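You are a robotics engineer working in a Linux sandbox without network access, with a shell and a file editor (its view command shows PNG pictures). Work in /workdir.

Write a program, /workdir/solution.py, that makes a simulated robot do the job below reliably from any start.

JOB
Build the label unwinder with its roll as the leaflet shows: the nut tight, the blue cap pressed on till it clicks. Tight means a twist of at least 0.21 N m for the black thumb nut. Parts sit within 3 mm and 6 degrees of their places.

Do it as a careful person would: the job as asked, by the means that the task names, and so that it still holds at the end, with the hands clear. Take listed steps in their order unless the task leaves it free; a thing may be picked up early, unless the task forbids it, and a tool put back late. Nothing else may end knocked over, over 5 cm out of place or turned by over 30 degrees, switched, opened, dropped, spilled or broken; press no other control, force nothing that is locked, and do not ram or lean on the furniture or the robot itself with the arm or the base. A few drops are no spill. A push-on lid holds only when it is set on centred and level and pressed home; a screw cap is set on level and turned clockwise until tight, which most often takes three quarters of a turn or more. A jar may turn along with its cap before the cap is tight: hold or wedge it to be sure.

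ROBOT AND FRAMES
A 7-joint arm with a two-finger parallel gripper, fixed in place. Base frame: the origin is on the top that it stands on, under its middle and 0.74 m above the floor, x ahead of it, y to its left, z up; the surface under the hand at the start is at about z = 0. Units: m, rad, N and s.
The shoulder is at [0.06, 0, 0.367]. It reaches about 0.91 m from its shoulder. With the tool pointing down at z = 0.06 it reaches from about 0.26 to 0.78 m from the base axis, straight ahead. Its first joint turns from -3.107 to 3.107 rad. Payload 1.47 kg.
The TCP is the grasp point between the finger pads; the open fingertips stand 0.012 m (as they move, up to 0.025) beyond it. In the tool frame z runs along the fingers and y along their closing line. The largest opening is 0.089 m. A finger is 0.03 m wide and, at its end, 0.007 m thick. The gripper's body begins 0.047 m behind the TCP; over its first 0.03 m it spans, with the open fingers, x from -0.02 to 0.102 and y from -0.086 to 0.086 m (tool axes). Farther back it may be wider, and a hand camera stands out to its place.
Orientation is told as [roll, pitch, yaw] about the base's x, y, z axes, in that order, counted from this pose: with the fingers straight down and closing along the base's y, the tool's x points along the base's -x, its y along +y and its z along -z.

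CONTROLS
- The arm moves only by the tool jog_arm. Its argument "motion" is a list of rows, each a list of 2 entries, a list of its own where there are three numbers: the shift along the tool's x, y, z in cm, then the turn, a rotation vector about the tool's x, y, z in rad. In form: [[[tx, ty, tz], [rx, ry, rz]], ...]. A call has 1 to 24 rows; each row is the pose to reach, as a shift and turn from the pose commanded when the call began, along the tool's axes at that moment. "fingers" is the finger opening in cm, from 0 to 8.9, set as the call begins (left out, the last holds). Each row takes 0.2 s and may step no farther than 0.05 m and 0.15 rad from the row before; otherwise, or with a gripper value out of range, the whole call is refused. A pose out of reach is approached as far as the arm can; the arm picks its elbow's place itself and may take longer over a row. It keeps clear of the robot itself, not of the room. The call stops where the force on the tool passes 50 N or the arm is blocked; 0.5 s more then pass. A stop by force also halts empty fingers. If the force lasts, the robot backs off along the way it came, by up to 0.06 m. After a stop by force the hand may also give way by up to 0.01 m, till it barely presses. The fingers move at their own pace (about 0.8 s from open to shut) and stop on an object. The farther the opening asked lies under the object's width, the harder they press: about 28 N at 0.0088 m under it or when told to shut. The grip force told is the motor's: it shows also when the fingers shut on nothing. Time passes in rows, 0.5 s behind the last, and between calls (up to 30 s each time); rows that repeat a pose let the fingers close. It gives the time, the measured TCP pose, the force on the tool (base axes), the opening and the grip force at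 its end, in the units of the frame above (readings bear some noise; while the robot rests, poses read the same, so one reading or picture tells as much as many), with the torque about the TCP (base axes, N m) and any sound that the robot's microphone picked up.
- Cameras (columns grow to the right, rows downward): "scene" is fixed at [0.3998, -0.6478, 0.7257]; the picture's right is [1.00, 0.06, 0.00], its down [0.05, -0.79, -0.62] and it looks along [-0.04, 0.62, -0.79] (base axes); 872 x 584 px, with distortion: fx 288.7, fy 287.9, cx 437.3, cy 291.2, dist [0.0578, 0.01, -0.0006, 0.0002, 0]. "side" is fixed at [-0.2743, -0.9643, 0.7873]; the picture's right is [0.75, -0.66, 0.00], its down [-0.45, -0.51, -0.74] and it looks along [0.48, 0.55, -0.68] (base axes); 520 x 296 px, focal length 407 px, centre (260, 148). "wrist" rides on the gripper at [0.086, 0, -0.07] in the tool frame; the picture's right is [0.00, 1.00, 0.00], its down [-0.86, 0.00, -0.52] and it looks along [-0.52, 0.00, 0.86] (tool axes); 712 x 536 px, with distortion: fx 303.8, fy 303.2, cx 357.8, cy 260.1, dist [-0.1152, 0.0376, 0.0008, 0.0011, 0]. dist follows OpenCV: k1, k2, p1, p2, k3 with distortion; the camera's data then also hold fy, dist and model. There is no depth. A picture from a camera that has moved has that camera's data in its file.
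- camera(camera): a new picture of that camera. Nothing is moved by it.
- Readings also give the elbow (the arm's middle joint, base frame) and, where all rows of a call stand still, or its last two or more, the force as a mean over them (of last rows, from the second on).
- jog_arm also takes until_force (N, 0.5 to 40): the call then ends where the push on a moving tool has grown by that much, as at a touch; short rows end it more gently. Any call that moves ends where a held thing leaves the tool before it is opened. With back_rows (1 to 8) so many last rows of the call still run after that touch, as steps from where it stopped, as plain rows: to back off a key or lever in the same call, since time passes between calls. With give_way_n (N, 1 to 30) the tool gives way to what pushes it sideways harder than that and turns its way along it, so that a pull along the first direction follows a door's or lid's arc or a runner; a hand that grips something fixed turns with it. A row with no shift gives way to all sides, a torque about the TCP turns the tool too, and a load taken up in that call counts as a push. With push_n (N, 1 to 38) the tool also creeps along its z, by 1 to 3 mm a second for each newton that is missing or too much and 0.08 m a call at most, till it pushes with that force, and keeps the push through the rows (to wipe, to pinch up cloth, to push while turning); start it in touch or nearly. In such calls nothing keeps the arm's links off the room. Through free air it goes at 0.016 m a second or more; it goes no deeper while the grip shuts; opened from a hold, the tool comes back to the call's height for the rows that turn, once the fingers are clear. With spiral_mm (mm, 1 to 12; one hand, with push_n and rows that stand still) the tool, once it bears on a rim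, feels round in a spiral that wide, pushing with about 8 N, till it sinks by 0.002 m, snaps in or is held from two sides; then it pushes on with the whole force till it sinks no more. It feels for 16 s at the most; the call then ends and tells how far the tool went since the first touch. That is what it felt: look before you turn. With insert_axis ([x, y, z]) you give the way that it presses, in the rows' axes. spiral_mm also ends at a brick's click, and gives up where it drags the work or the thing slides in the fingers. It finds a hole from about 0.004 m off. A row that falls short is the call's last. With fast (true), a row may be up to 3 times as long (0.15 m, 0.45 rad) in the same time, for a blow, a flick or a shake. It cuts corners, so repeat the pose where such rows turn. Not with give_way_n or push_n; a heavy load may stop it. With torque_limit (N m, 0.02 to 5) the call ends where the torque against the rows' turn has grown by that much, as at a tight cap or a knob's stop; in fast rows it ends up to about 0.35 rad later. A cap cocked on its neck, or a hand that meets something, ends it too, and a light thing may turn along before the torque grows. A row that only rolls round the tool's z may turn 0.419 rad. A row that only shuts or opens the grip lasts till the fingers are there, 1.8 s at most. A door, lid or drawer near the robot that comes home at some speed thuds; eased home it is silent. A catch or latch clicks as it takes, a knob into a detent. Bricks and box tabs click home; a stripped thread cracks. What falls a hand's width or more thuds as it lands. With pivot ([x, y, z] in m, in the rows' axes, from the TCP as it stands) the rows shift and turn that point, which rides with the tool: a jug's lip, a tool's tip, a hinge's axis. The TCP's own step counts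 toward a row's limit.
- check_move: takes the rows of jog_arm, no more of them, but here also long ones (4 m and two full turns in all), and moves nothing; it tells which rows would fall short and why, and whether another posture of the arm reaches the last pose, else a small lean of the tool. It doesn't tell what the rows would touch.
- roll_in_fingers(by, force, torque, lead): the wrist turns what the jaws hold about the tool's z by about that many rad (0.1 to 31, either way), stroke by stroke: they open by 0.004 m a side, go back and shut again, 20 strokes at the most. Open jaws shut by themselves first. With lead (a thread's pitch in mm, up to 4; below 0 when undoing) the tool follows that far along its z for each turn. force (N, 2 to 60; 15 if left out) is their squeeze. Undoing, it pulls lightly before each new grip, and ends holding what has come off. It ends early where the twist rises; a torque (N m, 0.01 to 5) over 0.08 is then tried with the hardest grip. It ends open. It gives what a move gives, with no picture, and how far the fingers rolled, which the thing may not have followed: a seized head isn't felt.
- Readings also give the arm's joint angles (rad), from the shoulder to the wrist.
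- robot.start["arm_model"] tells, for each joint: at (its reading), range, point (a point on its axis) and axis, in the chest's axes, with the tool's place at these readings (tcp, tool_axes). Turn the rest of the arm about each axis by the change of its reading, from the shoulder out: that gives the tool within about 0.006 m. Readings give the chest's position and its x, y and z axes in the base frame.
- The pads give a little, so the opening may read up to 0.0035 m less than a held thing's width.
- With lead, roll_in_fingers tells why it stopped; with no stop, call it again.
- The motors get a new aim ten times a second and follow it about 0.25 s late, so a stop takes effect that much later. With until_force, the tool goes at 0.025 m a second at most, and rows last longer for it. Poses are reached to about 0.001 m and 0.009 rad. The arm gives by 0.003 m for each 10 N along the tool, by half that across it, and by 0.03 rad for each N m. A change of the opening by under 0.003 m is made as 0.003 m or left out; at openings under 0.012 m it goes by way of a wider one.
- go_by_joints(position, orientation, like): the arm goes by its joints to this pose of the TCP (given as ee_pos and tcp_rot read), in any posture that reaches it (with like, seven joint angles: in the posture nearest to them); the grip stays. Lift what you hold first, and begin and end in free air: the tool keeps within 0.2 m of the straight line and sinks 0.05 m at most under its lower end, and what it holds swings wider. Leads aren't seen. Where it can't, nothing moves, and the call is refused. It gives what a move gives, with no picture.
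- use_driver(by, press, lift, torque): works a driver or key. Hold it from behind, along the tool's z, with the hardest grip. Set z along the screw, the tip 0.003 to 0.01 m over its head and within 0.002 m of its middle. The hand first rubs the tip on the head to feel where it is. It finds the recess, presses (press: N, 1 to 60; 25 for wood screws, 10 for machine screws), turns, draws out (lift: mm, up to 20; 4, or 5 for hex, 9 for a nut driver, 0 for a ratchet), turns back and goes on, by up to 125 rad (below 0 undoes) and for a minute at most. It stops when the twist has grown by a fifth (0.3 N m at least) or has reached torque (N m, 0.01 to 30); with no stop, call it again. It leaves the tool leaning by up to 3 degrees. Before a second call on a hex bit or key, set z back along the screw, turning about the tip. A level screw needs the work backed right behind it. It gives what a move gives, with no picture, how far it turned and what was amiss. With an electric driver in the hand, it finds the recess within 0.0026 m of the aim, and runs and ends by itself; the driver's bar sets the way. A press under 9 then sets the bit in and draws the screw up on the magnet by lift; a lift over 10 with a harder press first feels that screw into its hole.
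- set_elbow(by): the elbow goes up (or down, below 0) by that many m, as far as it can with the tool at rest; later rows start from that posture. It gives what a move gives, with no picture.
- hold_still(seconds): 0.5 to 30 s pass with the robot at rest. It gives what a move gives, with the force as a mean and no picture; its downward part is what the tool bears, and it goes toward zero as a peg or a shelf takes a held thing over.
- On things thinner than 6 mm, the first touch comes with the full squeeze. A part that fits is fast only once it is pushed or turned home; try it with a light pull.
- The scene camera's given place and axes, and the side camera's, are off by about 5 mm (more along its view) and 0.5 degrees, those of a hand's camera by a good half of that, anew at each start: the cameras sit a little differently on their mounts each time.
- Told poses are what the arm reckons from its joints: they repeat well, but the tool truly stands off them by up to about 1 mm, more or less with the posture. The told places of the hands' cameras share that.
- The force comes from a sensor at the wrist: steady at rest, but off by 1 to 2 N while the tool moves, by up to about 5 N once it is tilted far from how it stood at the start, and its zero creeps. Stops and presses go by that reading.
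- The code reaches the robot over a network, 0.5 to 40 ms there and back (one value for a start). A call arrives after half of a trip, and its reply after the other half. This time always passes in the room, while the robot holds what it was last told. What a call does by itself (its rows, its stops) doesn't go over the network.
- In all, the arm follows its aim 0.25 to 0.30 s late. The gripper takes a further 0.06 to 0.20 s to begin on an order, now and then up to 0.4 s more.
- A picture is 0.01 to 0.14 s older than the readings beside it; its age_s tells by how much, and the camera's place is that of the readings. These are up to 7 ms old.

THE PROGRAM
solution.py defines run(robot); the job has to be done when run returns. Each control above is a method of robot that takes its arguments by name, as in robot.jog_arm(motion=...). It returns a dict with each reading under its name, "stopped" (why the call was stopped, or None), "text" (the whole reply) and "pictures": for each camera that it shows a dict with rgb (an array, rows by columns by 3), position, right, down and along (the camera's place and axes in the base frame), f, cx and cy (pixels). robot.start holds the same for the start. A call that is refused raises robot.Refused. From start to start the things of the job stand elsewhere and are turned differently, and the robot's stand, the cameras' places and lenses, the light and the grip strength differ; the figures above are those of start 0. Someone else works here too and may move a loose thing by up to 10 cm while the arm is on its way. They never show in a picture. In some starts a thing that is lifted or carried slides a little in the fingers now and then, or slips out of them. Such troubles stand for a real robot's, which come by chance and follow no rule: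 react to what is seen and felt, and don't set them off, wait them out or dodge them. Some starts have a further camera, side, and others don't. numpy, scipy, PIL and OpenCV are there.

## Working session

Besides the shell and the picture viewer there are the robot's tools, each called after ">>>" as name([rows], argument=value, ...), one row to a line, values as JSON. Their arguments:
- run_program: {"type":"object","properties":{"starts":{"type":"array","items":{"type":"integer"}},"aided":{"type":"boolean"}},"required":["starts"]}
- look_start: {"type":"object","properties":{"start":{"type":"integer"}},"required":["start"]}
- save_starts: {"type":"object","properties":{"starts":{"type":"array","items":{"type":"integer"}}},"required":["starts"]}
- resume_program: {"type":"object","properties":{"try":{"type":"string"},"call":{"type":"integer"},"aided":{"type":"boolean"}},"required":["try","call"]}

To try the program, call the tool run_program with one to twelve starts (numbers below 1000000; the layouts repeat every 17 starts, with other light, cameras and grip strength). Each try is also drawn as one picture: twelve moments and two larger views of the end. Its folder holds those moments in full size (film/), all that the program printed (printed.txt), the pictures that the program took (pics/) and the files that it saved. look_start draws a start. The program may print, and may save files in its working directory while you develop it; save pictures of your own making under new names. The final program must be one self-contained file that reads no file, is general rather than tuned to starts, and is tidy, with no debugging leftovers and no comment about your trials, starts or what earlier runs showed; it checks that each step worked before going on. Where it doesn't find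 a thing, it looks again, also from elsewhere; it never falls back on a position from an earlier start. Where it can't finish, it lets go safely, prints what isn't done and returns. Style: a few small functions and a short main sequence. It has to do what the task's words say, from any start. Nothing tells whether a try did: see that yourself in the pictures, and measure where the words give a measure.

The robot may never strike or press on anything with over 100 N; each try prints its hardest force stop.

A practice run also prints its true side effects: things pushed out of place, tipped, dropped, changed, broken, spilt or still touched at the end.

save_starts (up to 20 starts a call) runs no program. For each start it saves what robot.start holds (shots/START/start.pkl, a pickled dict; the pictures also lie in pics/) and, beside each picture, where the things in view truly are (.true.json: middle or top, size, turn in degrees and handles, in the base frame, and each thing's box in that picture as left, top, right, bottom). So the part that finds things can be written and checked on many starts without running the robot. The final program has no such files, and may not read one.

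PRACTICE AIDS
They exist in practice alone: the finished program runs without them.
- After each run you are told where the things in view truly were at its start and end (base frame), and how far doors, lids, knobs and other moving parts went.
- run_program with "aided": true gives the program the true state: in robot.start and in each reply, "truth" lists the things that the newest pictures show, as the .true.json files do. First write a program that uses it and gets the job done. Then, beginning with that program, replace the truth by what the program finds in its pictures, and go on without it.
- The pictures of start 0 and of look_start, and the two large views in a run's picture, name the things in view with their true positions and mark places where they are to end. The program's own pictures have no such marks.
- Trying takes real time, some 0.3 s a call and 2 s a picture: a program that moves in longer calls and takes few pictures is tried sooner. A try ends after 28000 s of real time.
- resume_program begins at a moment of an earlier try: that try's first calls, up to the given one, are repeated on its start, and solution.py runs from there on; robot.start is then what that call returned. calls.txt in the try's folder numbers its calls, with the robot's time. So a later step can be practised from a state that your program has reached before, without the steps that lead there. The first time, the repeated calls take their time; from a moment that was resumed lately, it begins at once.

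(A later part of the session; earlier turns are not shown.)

>>> run_program(starts=[1003,1004,1005,1006,1007,1008,1009,1010,1011,1012,1013,1014], aided=false)

```text
start 1003: the program ran to its end; ended at 545 s after 216 calls; force stops 0; side effects: none; picture: runs/032_start1003/film.png
truly, at the start (base frame, m): unwinder base middle [0.26, -0.45, 0.055], turned -90.0 degrees; green bush middle [0.429, -0.527, 0.006], turned -171.0 degrees; grey platter middle [0.256, -0.213, 0.014], turned 70.0 degrees; narrow label roll middle [0.354, -0.608, 0.02], turned -88.0 degrees; orange flange middle [0.094, -0.392, 0.013], turned -77.0 degrees; red brake ring middle [0.448, -0.694, 0.005], turned 156.0 degrees; guide spool middle [0.158, -0.675, 0.026], turned -83.0 degrees; black thumb nut middle [0.402, -0.367, 0.015], turned 85.0 degrees; blue end cap middle [0.404, -0.422, 0.009], turned 110.0 degrees
truly, at the end (base frame, m): unwinder base middle [0.259, -0.449, 0.055], turned -89.0 degrees; green bush middle [0.259, -0.414, 0.02], turned -30.0 degrees; grey platter middle [0.259, -0.414, 0.04], turned 105.0 degrees; narrow label roll middle [0.259, -0.414, 0.05], turned -35.0 degrees; orange flange middle [0.259, -0.414, 0.075], turned -3.0 degrees; red brake ring middle [0.259, -0.414, 0.093], turned -73.0 degrees; guide spool middle [0.26, -0.524, 0.048], turned -1.0 degrees; black thumb nut middle [0.259, -0.414, 0.112], turned 138.0 degrees; blue end cap middle [0.26, -0.524, 0.084], turned -160.0 degrees; unwinder leaflet middle [0.582, -0.374, 0.133], turned -88.0 degrees
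The nut bears a twist of 0.31 N m.
The cap has clicked.
The unwinder is built.

start 1004: the program ran to its end; ended at 509 s after 230 calls; force stops 0; side effects: none; picture: runs/032_start1004/film.png
truly, at the start (base frame, m): unwinder base middle [0.18, -0.744, 0.055], turned 123.0 degrees; green bush middle [0.403, -0.564, 0.006], turned -29.0 degrees; grey platter middle [0.204, -0.25, 0.014], turned 92.0 degrees; narrow label roll middle [0.294, -0.548, 0.02], turned -88.0 degrees; orange flange middle [0.382, -0.333, 0.013], turned -8.0 degrees; red brake ring middle [0.437, -0.451, 0.005], turned -74.0 degrees; guide spool middle [0.228, -0.456, 0.026], turned 12.0 degrees; black thumb nut middle [0.286, -0.436, 0.015], turned -51.0 degrees; blue end cap middle [0.179, -0.512, 0.009], turned 105.0 degrees; pink bottle middle [0.2, -0.16, 0.044], turned -40.0 degrees; green bottle middle [0.27, -0.16, 0.044], turned 35.0 degrees; green bottle middle [0.2, -0.09, 0.044], turned -65.0 degrees; orange bottle middle [0.27, -0.09, 0.044], turned 10.0 degrees; purple bottle middle [0.34, -0.09, 0.044], turned 85.0 degrees; orange bottle middle [0.2, -0.02, 0.044], turned -90.0 degrees; purple bottle middle [0.27, -0.02, 0.044], turned -15.0 degrees
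truly, at the end (base frame, m): unwinder base middle [0.115, -0.633, 0.055], turned 121.0 degrees; green bush middle [0.133, -0.663, 0.02], turned -105.0 degrees; grey platter middle [0.133, -0.662, 0.04], turned 16.0 degrees; narrow label roll middle [0.134, -0.662, 0.05], turned -156.0 degrees; orange flange middle [0.133, -0.662, 0.075], turned -98.0 degrees; red brake ring middle [0.133, -0.662, 0.093], turned -57.0 degrees; guide spool middle [0.076, -0.569, 0.048], turned -67.0 degrees; black thumb nut middle [0.133, -0.662, 0.112], turned 160.0 degrees; blue end cap middle [0.076, -0.569, 0.084], turned 42.0 degrees
The nut bears a twist of 0.38 N m.
The cap has clicked.
The unwinder is built.

start 1005: the program ran to its end; ended at 491 s after 195 calls; force stops 0; side effects: none; picture: runs/032_start1005/film.png
truly, at the start (base frame, m): unwinder base middle [0.482, 0.081, 0.055], turned 35.0 degrees; green bush middle [0.583, 0.269, 0.006], turned 126.0 degrees; grey platter middle [0.682, 0.156, 0.014], turned -119.0 degrees; narrow label roll middle [0.328, -0.02, 0.02], turned 45.0 degrees; orange flange middle [0.547, -0.061, 0.013], turned 131.0 degrees; red brake ring middle [0.299, 0.221, 0.005], turned 10.0 degrees; guide spool middle [0.376, -0.093, 0.026], turned -97.0 degrees; black thumb nut middle [0.415, -0.179, 0.015], turned -167.0 degrees; blue end cap middle [0.353, 0.132, 0.009], turned 178.0 degrees; unwinder leaflet middle [0.701, -0.134, 0.133], turned -135.0 degrees
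truly, at the end (base frame, m): unwinder base middle [0.48, 0.08, 0.055], turned 35.0 degrees; green bush middle [0.452, 0.06, 0.02], turned 61.0 degrees; grey platter middle [0.452, 0.06, 0.04], turned -176.0 degrees; narrow label roll middle [0.452, 0.06, 0.05], turned 7.0 degrees; orange flange middle [0.452, 0.06, 0.075], turned -25.0 degrees; red brake ring middle [0.451, 0.06, 0.093], turned -79.0 degrees; guide spool middle [0.542, 0.123, 0.048], turned -134.0 degrees; black thumb nut middle [0.452, 0.06, 0.112], turned -164.0 degrees; blue end cap middle [0.542, 0.123, 0.084], turned 101.0 degrees; unwinder leaflet middle [0.701, -0.134, 0.133], turned -135.0 degrees; green bottle middle [0.714, 0.332, 0.044], turned -10.0 degrees; pink bottle middle [0.665, 0.382, 0.044], turned -85.0 degrees; orange bottle middle [0.764, 0.382, 0.044], turned -35.0 degrees; purple bottle middle [0.813, 0.332, 0.044], turned 40.0 degrees; green bottle middle [0.714, 0.431, 0.044], turned -110.0 degrees
The nut bears a twist of 0.32 N m.
The cap has clicked.
The unwinder is built.

start 1006: the program ran to its end; ended at 539 s after 245 calls; force stops 0; side effects: none; picture: runs/032_start1006/film.png
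truly, at the start (base frame, m): unwinder base middle [0.4, 0.14, 0.055], turned 180.0 degrees; green bush middle [0.58, 0.19, 0.006], turned 44.0 degrees; grey platter middle [0.588, 0.044, 0.014], turned 9.0 degrees; narrow label roll middle [0.163, 0.102, 0.02], turned -6.0 degrees; orange flange middle [0.433, 0.297, 0.013], turned 13.0 degrees; red brake ring middle [0.254, 0.096, 0.005], turned -88.0 degrees; guide spool middle [0.281, 0.303, 0.026], turned -11.0 degrees; black thumb nut middle [0.239, -0.031, 0.015], turned -66.0 degrees; blue end cap middle [0.326, 0.243, 0.009], turned -175.0 degrees
truly, at the end (base frame, m): unwinder base middle [0.4, 0.14, 0.055], turned 180.0 degrees; green bush middle [0.435, 0.14, 0.02], turned 111.0 degrees; grey platter middle [0.435, 0.14, 0.04], turned 93.0 degrees; narrow label roll middle [0.435, 0.14, 0.05], turned 38.0 degrees; orange flange middle [0.435, 0.14, 0.075], turned 64.0 degrees; red brake ring middle [0.435, 0.14, 0.093], turned -60.0 degrees; guide spool middle [0.325, 0.14, 0.048], turned 14.0 degrees; black thumb nut middle [0.435, 0.14, 0.112], turned -72.0 degrees; blue end cap middle [0.325, 0.14, 0.084], turned -169.0 degrees; unwinder leaflet middle [0.391, -0.197, 0.133], turned -180.0 degrees
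The nut bears a twist of 0.40 N m.
The cap has clicked.
The unwinder is built.

start 1007: the program ran to its end; ended at 509 s after 231 calls; force stops 0; side effects: none; picture: runs/032_start1007/film.png
truly, at the start (base frame, m): unwinder base middle [0.267, -0.254, 0.055], turned -94.0 degrees; green bush middle [0.243, -0.072, 0.006], turned -93.0 degrees; grey platter middle [0.387, -0.059, 0.014], turned -25.0 degrees; narrow label roll middle [0.483, -0.466, 0.02], turned 89.0 degrees; orange flange middle [0.408, -0.242, 0.013], turned -122.0 degrees; red brake ring middle [0.11, -0.449, 0.005], turned 37.0 degrees; guide spool middle [0.283, -0.498, 0.026], turned -68.0 degrees; black thumb nut middle [0.097, -0.245, 0.015], turned 165.0 degrees; blue end cap middle [0.157, -0.281, 0.009], turned 113.0 degrees
truly, at the end (base frame, m): unwinder base middle [0.267, -0.254, 0.055], turned -94.0 degrees; green bush middle [0.27, -0.219, 0.02], turned -91.0 degrees; grey platter middle [0.27, -0.219, 0.04], turned 7.0 degrees; narrow label roll middle [0.27, -0.219, 0.05], turned 176.0 degrees; orange flange middle [0.27, -0.219, 0.075], turned -68.0 degrees; red brake ring middle [0.27, -0.219, 0.093], turned 109.0 degrees; guide spool middle [0.262, -0.329, 0.048], turned -9.0 degrees; black thumb nut middle [0.27, -0.219, 0.112], turned -141.0 degrees; blue end cap middle [0.262, -0.329, 0.084], turned -165.0 degrees; unwinder leaflet middle [0.6, -0.204, 0.133], turned -87.0 degrees
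Trouble with the orange flange: the fingers hold nothing.
The nut bears a twist of 0.33 N m.
The cap has clicked.
The unwinder is built.

start 1008: the program ran to its end; ended at 478 s after 209 calls; force stops 0; side effects: none; picture: runs/032_start1008/film.png
truly, at the start (base frame, m): unwinder base middle [0.281, -0.386, 0.055], turned 92.0 degrees; green bush middle [0.255, -0.186, 0.006], turned -84.0 degrees; grey platter middle [0.404, -0.186, 0.014], turned -115.0 degrees; narrow label roll middle [0.41, -0.533, 0.02], turned -167.0 degrees; orange flange middle [0.415, -0.406, 0.013], turned -175.0 degrees; red brake ring middle [0.219, -0.236, 0.005], turned 22.0 degrees; guide spool middle [0.279, -0.58, 0.026], turned -117.0 degrees; black thumb nut middle [0.394, -0.314, 0.015], turned -179.0 degrees; blue end cap middle [0.212, -0.744, 0.009], turned 88.0 degrees
truly, at the end (base frame, m): unwinder base middle [0.281, -0.386, 0.055], turned 92.0 degrees; green bush middle [0.282, -0.421, 0.02], turned -57.0 degrees; grey platter middle [0.281, -0.421, 0.04], turned -46.0 degrees; narrow label roll middle [0.281, -0.421, 0.05], turned -53.0 degrees; orange flange middle [0.281, -0.421, 0.075], turned -104.0 degrees; red brake ring middle [0.282, -0.421, 0.093], turned 100.0 degrees; guide spool middle [0.278, -0.311, 0.048], turned -52.0 degrees; black thumb nut middle [0.282, -0.421, 0.112], turned -145.0 degrees; blue end cap middle [0.278, -0.311, 0.084], turned -148.0 degrees; green bottle middle [0.27, -0.06, 0.044], turned 35.0 degrees; pink bottle middle [0.2, -0.06, 0.044], turned -40.0 degrees; unwinder leaflet middle [0.593, -0.392, 0.133], turned -89.0 degrees; orange bottle middle [0.27, 0.01, 0.044], turned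 10.0 degrees; purple bottle middle [0.34, 0.01, 0.044], turned 85.0 degrees; green bottle middle [0.2, 0.01, 0.044], turned -65.0 degrees
The nut bears a twist of 0.31 N m.
The cap has clicked.
The unwinder is built.

start 1009: the program ran to its end; ended at 469 s after 197 calls; force stops 0; side effects: none; picture: runs/032_start1009/film.png
truly, at the start (base frame, m): unwinder base middle [0.188, -0.379, 0.055], turned 166.0 degrees; green bush middle [0.464, -0.388, 0.006], turned -171.0 degrees; grey platter middle [0.395, -0.151, 0.014], turned -66.0 degrees; narrow label roll middle [0.334, -0.528, 0.02], turned -146.0 degrees; orange flange middle [0.384, -0.333, 0.013], turned -84.0 degrees; red brake ring middle [0.453, -0.52, 0.005], turned -3.0 degrees; guide spool middle [0.364, -0.411, 0.026], turned 179.0 degrees; black thumb nut middle [0.233, -0.674, 0.015], turned -2.0 degrees; blue end cap middle [0.008, -0.651, 0.009], turned 166.0 degrees; purple bottle middle [0.34, 0.01, 0.044], turned 85.0 degrees; green bottle middle [0.27, -0.06, 0.044], turned 35.0 degrees; pink bottle middle [0.34, 0.08, 0.044], turned 60.0 degrees; orange bottle middle [0.27, 0.01, 0.044], turned 10.0 degrees; purple bottle middle [0.27, 0.08, 0.044], turned -15.0 degrees; pink bottle middle [0.2, -0.06, 0.044], turned -40.0 degrees; green bottle middle [0.2, 0.01, 0.044], turned -65.0 degrees
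truly, at the end (base frame, m): unwinder base middle [0.188, -0.379, 0.055], turned 166.0 degrees; green bush middle [0.222, -0.387, 0.02], turned -112.0 degrees; grey platter middle [0.222, -0.387, 0.04], turned -139.0 degrees; narrow label roll middle [0.222, -0.387, 0.05], turned 177.0 degrees; orange flange middle [0.222, -0.387, 0.075], turned -140.0 degrees; red brake ring middle [0.222, -0.387, 0.093], turned 68.0 degrees; guide spool middle [0.115, -0.36, 0.048], turned 134.0 degrees; black thumb nut middle [0.222, -0.387, 0.112], turned -39.0 degrees; blue end cap middle [0.115, -0.361, 0.084], turned 152.0 degrees; pink bottle middle [0.2, -0.06, 0.044], turned -40.0 degrees; green bottle middle [0.27, -0.06, 0.044], turned 35.0 degrees
The nut bears a twist of 0.30 N m.
The cap has clicked.
The unwinder is built.

start 1010: the program ran to its end; ended at 514 s after 213 calls; force stops 0; side effects: none; picture: runs/032_start1010/film.png
truly, at the start (base frame, m): unwinder base middle [0.41, 0.2, 0.055], turned 137.0 degrees; green bush middle [0.542, 0.111, 0.006], turned 7.0 degrees; grey platter middle [0.557, 0.298, 0.014], turned -161.0 degrees; narrow label roll middle [0.302, -0.004, 0.02], turned 97.0 degrees; orange flange middle [0.668, 0.215, 0.013], turned -27.0 degrees; red brake ring middle [0.456, -0.044, 0.005], turned 113.0 degrees; guide spool middle [0.531, 0.0, 0.026], turned 159.0 degrees; black thumb nut middle [0.476, -0.133, 0.015], turned 62.0 degrees; blue end cap middle [0.567, 0.062, 0.009], turned -51.0 degrees; pink bottle middle [0.665, 0.382, 0.044], turned -85.0 degrees; green bottle middle [0.714, 0.332, 0.044], turned -10.0 degrees; green bottle middle [0.714, 0.431, 0.044], turned -110.0 degrees
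truly, at the end (base frame, m): unwinder base middle [0.41, 0.199, 0.055], turned 137.0 degrees; green bush middle [0.436, 0.175, 0.02], turned 70.0 degrees; grey platter middle [0.436, 0.175, 0.04], turned -117.0 degrees; narrow label roll middle [0.436, 0.175, 0.05], turned 141.0 degrees; orange flange middle [0.436, 0.176, 0.075], turned -26.0 degrees; red brake ring middle [0.436, 0.175, 0.093], turned 160.0 degrees; guide spool middle [0.355, 0.25, 0.048], turned -160.0 degrees; black thumb nut middle [0.436, 0.175, 0.112], turned 50.0 degrees; blue end cap middle [0.356, 0.25, 0.084], turned -24.0 degrees; pink bottle middle [0.665, 0.382, 0.044], turned -85.0 degrees
Trouble with the orange flange: the fingers hold nothing.
The nut bears a twist of 0.38 N m.
The cap has clicked.
The unwinder is built.

start 1011: the program ran to its end; ended at 473 s after 200 calls; force stops 0; side effects: none; picture: runs/032_start1011/film.png
truly, at the start (base frame, m): unwinder base middle [0.177, -0.276, 0.055], turned 32.0 degrees; green bush middle [0.14, -0.45, 0.006], turned 126.0 degrees; grey platter middle [0.388, -0.105, 0.014], turned 57.0 degrees; narrow label roll middle [0.382, -0.626, 0.02], turned 18.0 degrees; orange flange middle [0.368, -0.315, 0.013], turned 16.0 degrees; red brake ring middle [0.32, -0.435, 0.005], turned -99.0 degrees; guide spool middle [0.356, -0.542, 0.026], turned -143.0 degrees; black thumb nut middle [0.384, -0.416, 0.015], turned 41.0 degrees; blue end cap middle [0.215, -0.497, 0.009], turned -93.0 degrees
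truly, at the end (base frame, m): unwinder base middle [0.177, -0.276, 0.055], turned 32.0 degrees; green bush middle [0.147, -0.295, 0.02], turned 148.0 degrees; grey platter middle [0.148, -0.295, 0.04], turned 35.0 degrees; narrow label roll middle [0.148, -0.295, 0.05], turned 41.0 degrees; orange flange middle [0.148, -0.295, 0.075], turned 4.0 degrees; red brake ring middle [0.148, -0.295, 0.093], turned -132.0 degrees; guide spool middle [0.241, -0.236, 0.048], turned -126.0 degrees; black thumb nut middle [0.147, -0.295, 0.112], turned 20.0 degrees; blue end cap middle [0.24, -0.236, 0.084], turned -75.0 degrees; green bottle middle [0.27, -0.01, 0.044], turned 35.0 degrees; pink bottle middle [0.2, -0.01, 0.044], turned -40.0 degrees; orange bottle middle [0.27, 0.06, 0.044], turned 10.0 degrees; green bottle middle [0.2, 0.06, 0.044], turned -65.0 degrees; purple bottle middle [0.34, 0.06, 0.044], turned 85.0 degrees; unwinder leaflet middle [0.596, -0.286, 0.133], turned -94.0 degrees
The nut bears a twist of 0.30 N m.
The cap has clicked.
The unwinder is built.

start 1012: the program ran to its end; ended at 531 s after 227 calls; force stops 0; side effects: none; picture: runs/032_start1012/film.png
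truly, at the start (base frame, m): unwinder base middle [0.275, -0.46, 0.055], turned -78.0 degrees; green bush middle [0.394, -0.364, 0.006], turned -94.0 degrees; grey platter middle [0.327, -0.271, 0.014], turned -98.0 degrees; narrow label roll middle [0.269, -0.699, 0.02], turned 92.0 degrees; orange flange middle [0.121, -0.436, 0.013], turned -85.0 degrees; red brake ring middle [0.084, -0.359, 0.005], turned 175.0 degrees; guide spool middle [0.372, -0.695, 0.026], turned -140.0 degrees; black thumb nut middle [0.405, -0.456, 0.015], turned 28.0 degrees; blue end cap middle [0.151, -0.598, 0.009], turned -121.0 degrees; purple bottle middle [0.34, -0.04, 0.044], turned 85.0 degrees; green bottle middle [0.27, -0.11, 0.044], turned 35.0 degrees; orange bottle middle [0.27, -0.04, 0.044], turned 10.0 degrees; pink bottle middle [0.34, 0.03, 0.044], turned 60.0 degrees; pink bottle middle [0.2, -0.11, 0.044], turned -40.0 degrees; unwinder leaflet middle [0.593, -0.435, 0.133], turned -85.0 degrees; purple bottle middle [0.27, 0.03, 0.044], turned -15.0 degrees
truly, at the end (base frame, m): unwinder base middle [0.275, -0.46, 0.055], turned -78.0 degrees; green bush middle [0.268, -0.426, 0.02], turned -24.0 degrees; grey platter middle [0.268, -0.426, 0.04], turned -50.0 degrees; narrow label roll middle [0.268, -0.426, 0.05], turned 117.0 degrees; orange flange middle [0.267, -0.426, 0.075], turned 0.0 degrees; red brake ring middle [0.267, -0.426, 0.093], turned -98.0 degrees; guide spool middle [0.291, -0.533, 0.048], turned -158.0 degrees; black thumb nut middle [0.267, -0.426, 0.112], turned 87.0 degrees; blue end cap middle [0.291, -0.533, 0.084], turned -38.0 degrees; unwinder leaflet middle [0.593, -0.435, 0.133], turned -85.0 degrees
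The nut bears a twist of 0.30 N m.
The cap has clicked.
The unwinder is built.

start 1013: the program ran to its end; ended at 482 s after 202 calls; force stops 0; side effects: none; picture: runs/032_start1013/film.png
truly, at the start (base frame, m): unwinder base middle [0.3, -0.332, 0.055], turned -74.0 degrees; green bush middle [0.446, -0.344, 0.006], turned -107.0 degrees; grey platter middle [0.487, -0.137, 0.014], turned 16.0 degrees; narrow label roll middle [0.267, -0.519, 0.02], turned -33.0 degrees; orange flange middle [0.091, -0.318, 0.013], turned -93.0 degrees; red brake ring middle [0.3, -0.623, 0.005], turned -108.0 degrees; guide spool middle [0.363, -0.177, 0.026], turned 7.0 degrees; black thumb nut middle [0.136, -0.459, 0.015], turned 126.0 degrees; blue end cap middle [0.436, -0.409, 0.009], turned -174.0 degrees
truly, at the end (base frame, m): unwinder base middle [0.3, -0.332, 0.055], turned -74.0 degrees; green bush middle [0.29, -0.298, 0.02], turned 67.0 degrees; grey platter middle [0.29, -0.298, 0.04], turned 30.0 degrees; narrow label roll middle [0.29, -0.299, 0.05], turned 50.0 degrees; orange flange middle [0.29, -0.298, 0.075], turned 6.0 degrees; red brake ring middle [0.29, -0.299, 0.093], turned -26.0 degrees; guide spool middle [0.321, -0.404, 0.048], turned 66.0 degrees; black thumb nut middle [0.29, -0.299, 0.112], turned -160.0 degrees; blue end cap middle [0.321, -0.404, 0.084], turned -81.0 degrees; unwinder leaflet middle [0.605, -0.424, 0.133], turned -92.0 degrees
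The nut bears a twist of 0.34 N m.
The cap has clicked.
The unwinder is built.

start 1014: the program ran to its end; ended at 473 s after 209 calls; force stops 0; side effects: none; picture: runs/032_start1014/film.png
truly, at the start (base frame, m): unwinder base middle [0.211, -0.357, 0.055], turned -18.0 degrees; green bush middle [0.396, -0.1, 0.006], turned -166.0 degrees; grey platter middle [0.251, -0.176, 0.014], turned 138.0 degrees; narrow label roll middle [0.09, -0.65, 0.02], turned -92.0 degrees; orange flange middle [0.419, -0.342, 0.013], turned -62.0 degrees; red brake ring middle [0.27, -0.546, 0.005], turned 157.0 degrees; guide spool middle [0.338, -0.574, 0.026], turned 140.0 degrees; black thumb nut middle [0.273, -0.488, 0.015], turned -48.0 degrees; blue end cap middle [0.25, -0.605, 0.009], turned -145.0 degrees; unwinder leaflet middle [0.615, -0.359, 0.133], turned -90.0 degrees; green bottle middle [0.27, -0.01, 0.044], turned 35.0 degrees; purple bottle middle [0.34, 0.06, 0.044], turned 85.0 degrees; pink bottle middle [0.2, -0.01, 0.044], turned -40.0 degrees; orange bottle middle [0.27, 0.06, 0.044], turned 10.0 degrees
truly, at the end (base frame, m): unwinder base middle [0.211, -0.356, 0.055], turned -18.0 degrees; green bush middle [0.177, -0.346, 0.02], turned 104.0 degrees; grey platter middle [0.177, -0.346, 0.04], turned 74.0 degrees; narrow label roll middle [0.177, -0.346, 0.05], turned -111.0 degrees; orange flange middle [0.177, -0.346, 0.075], turned -2.0 degrees; red brake ring middle [0.177, -0.345, 0.093], turned 120.0 degrees; guide spool middle [0.282, -0.38, 0.048], turned 93.0 degrees; black thumb nut middle [0.177, -0.346, 0.112], turned -106.0 degrees; blue end cap middle [0.282, -0.38, 0.084], turned -179.0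 degrees; unwinder leaflet middle [0.615, -0.359, 0.133], turned -90.0 degrees
The nut bears a twist of 0.32 N m.
The cap has clicked.
The unwinder is built.
```

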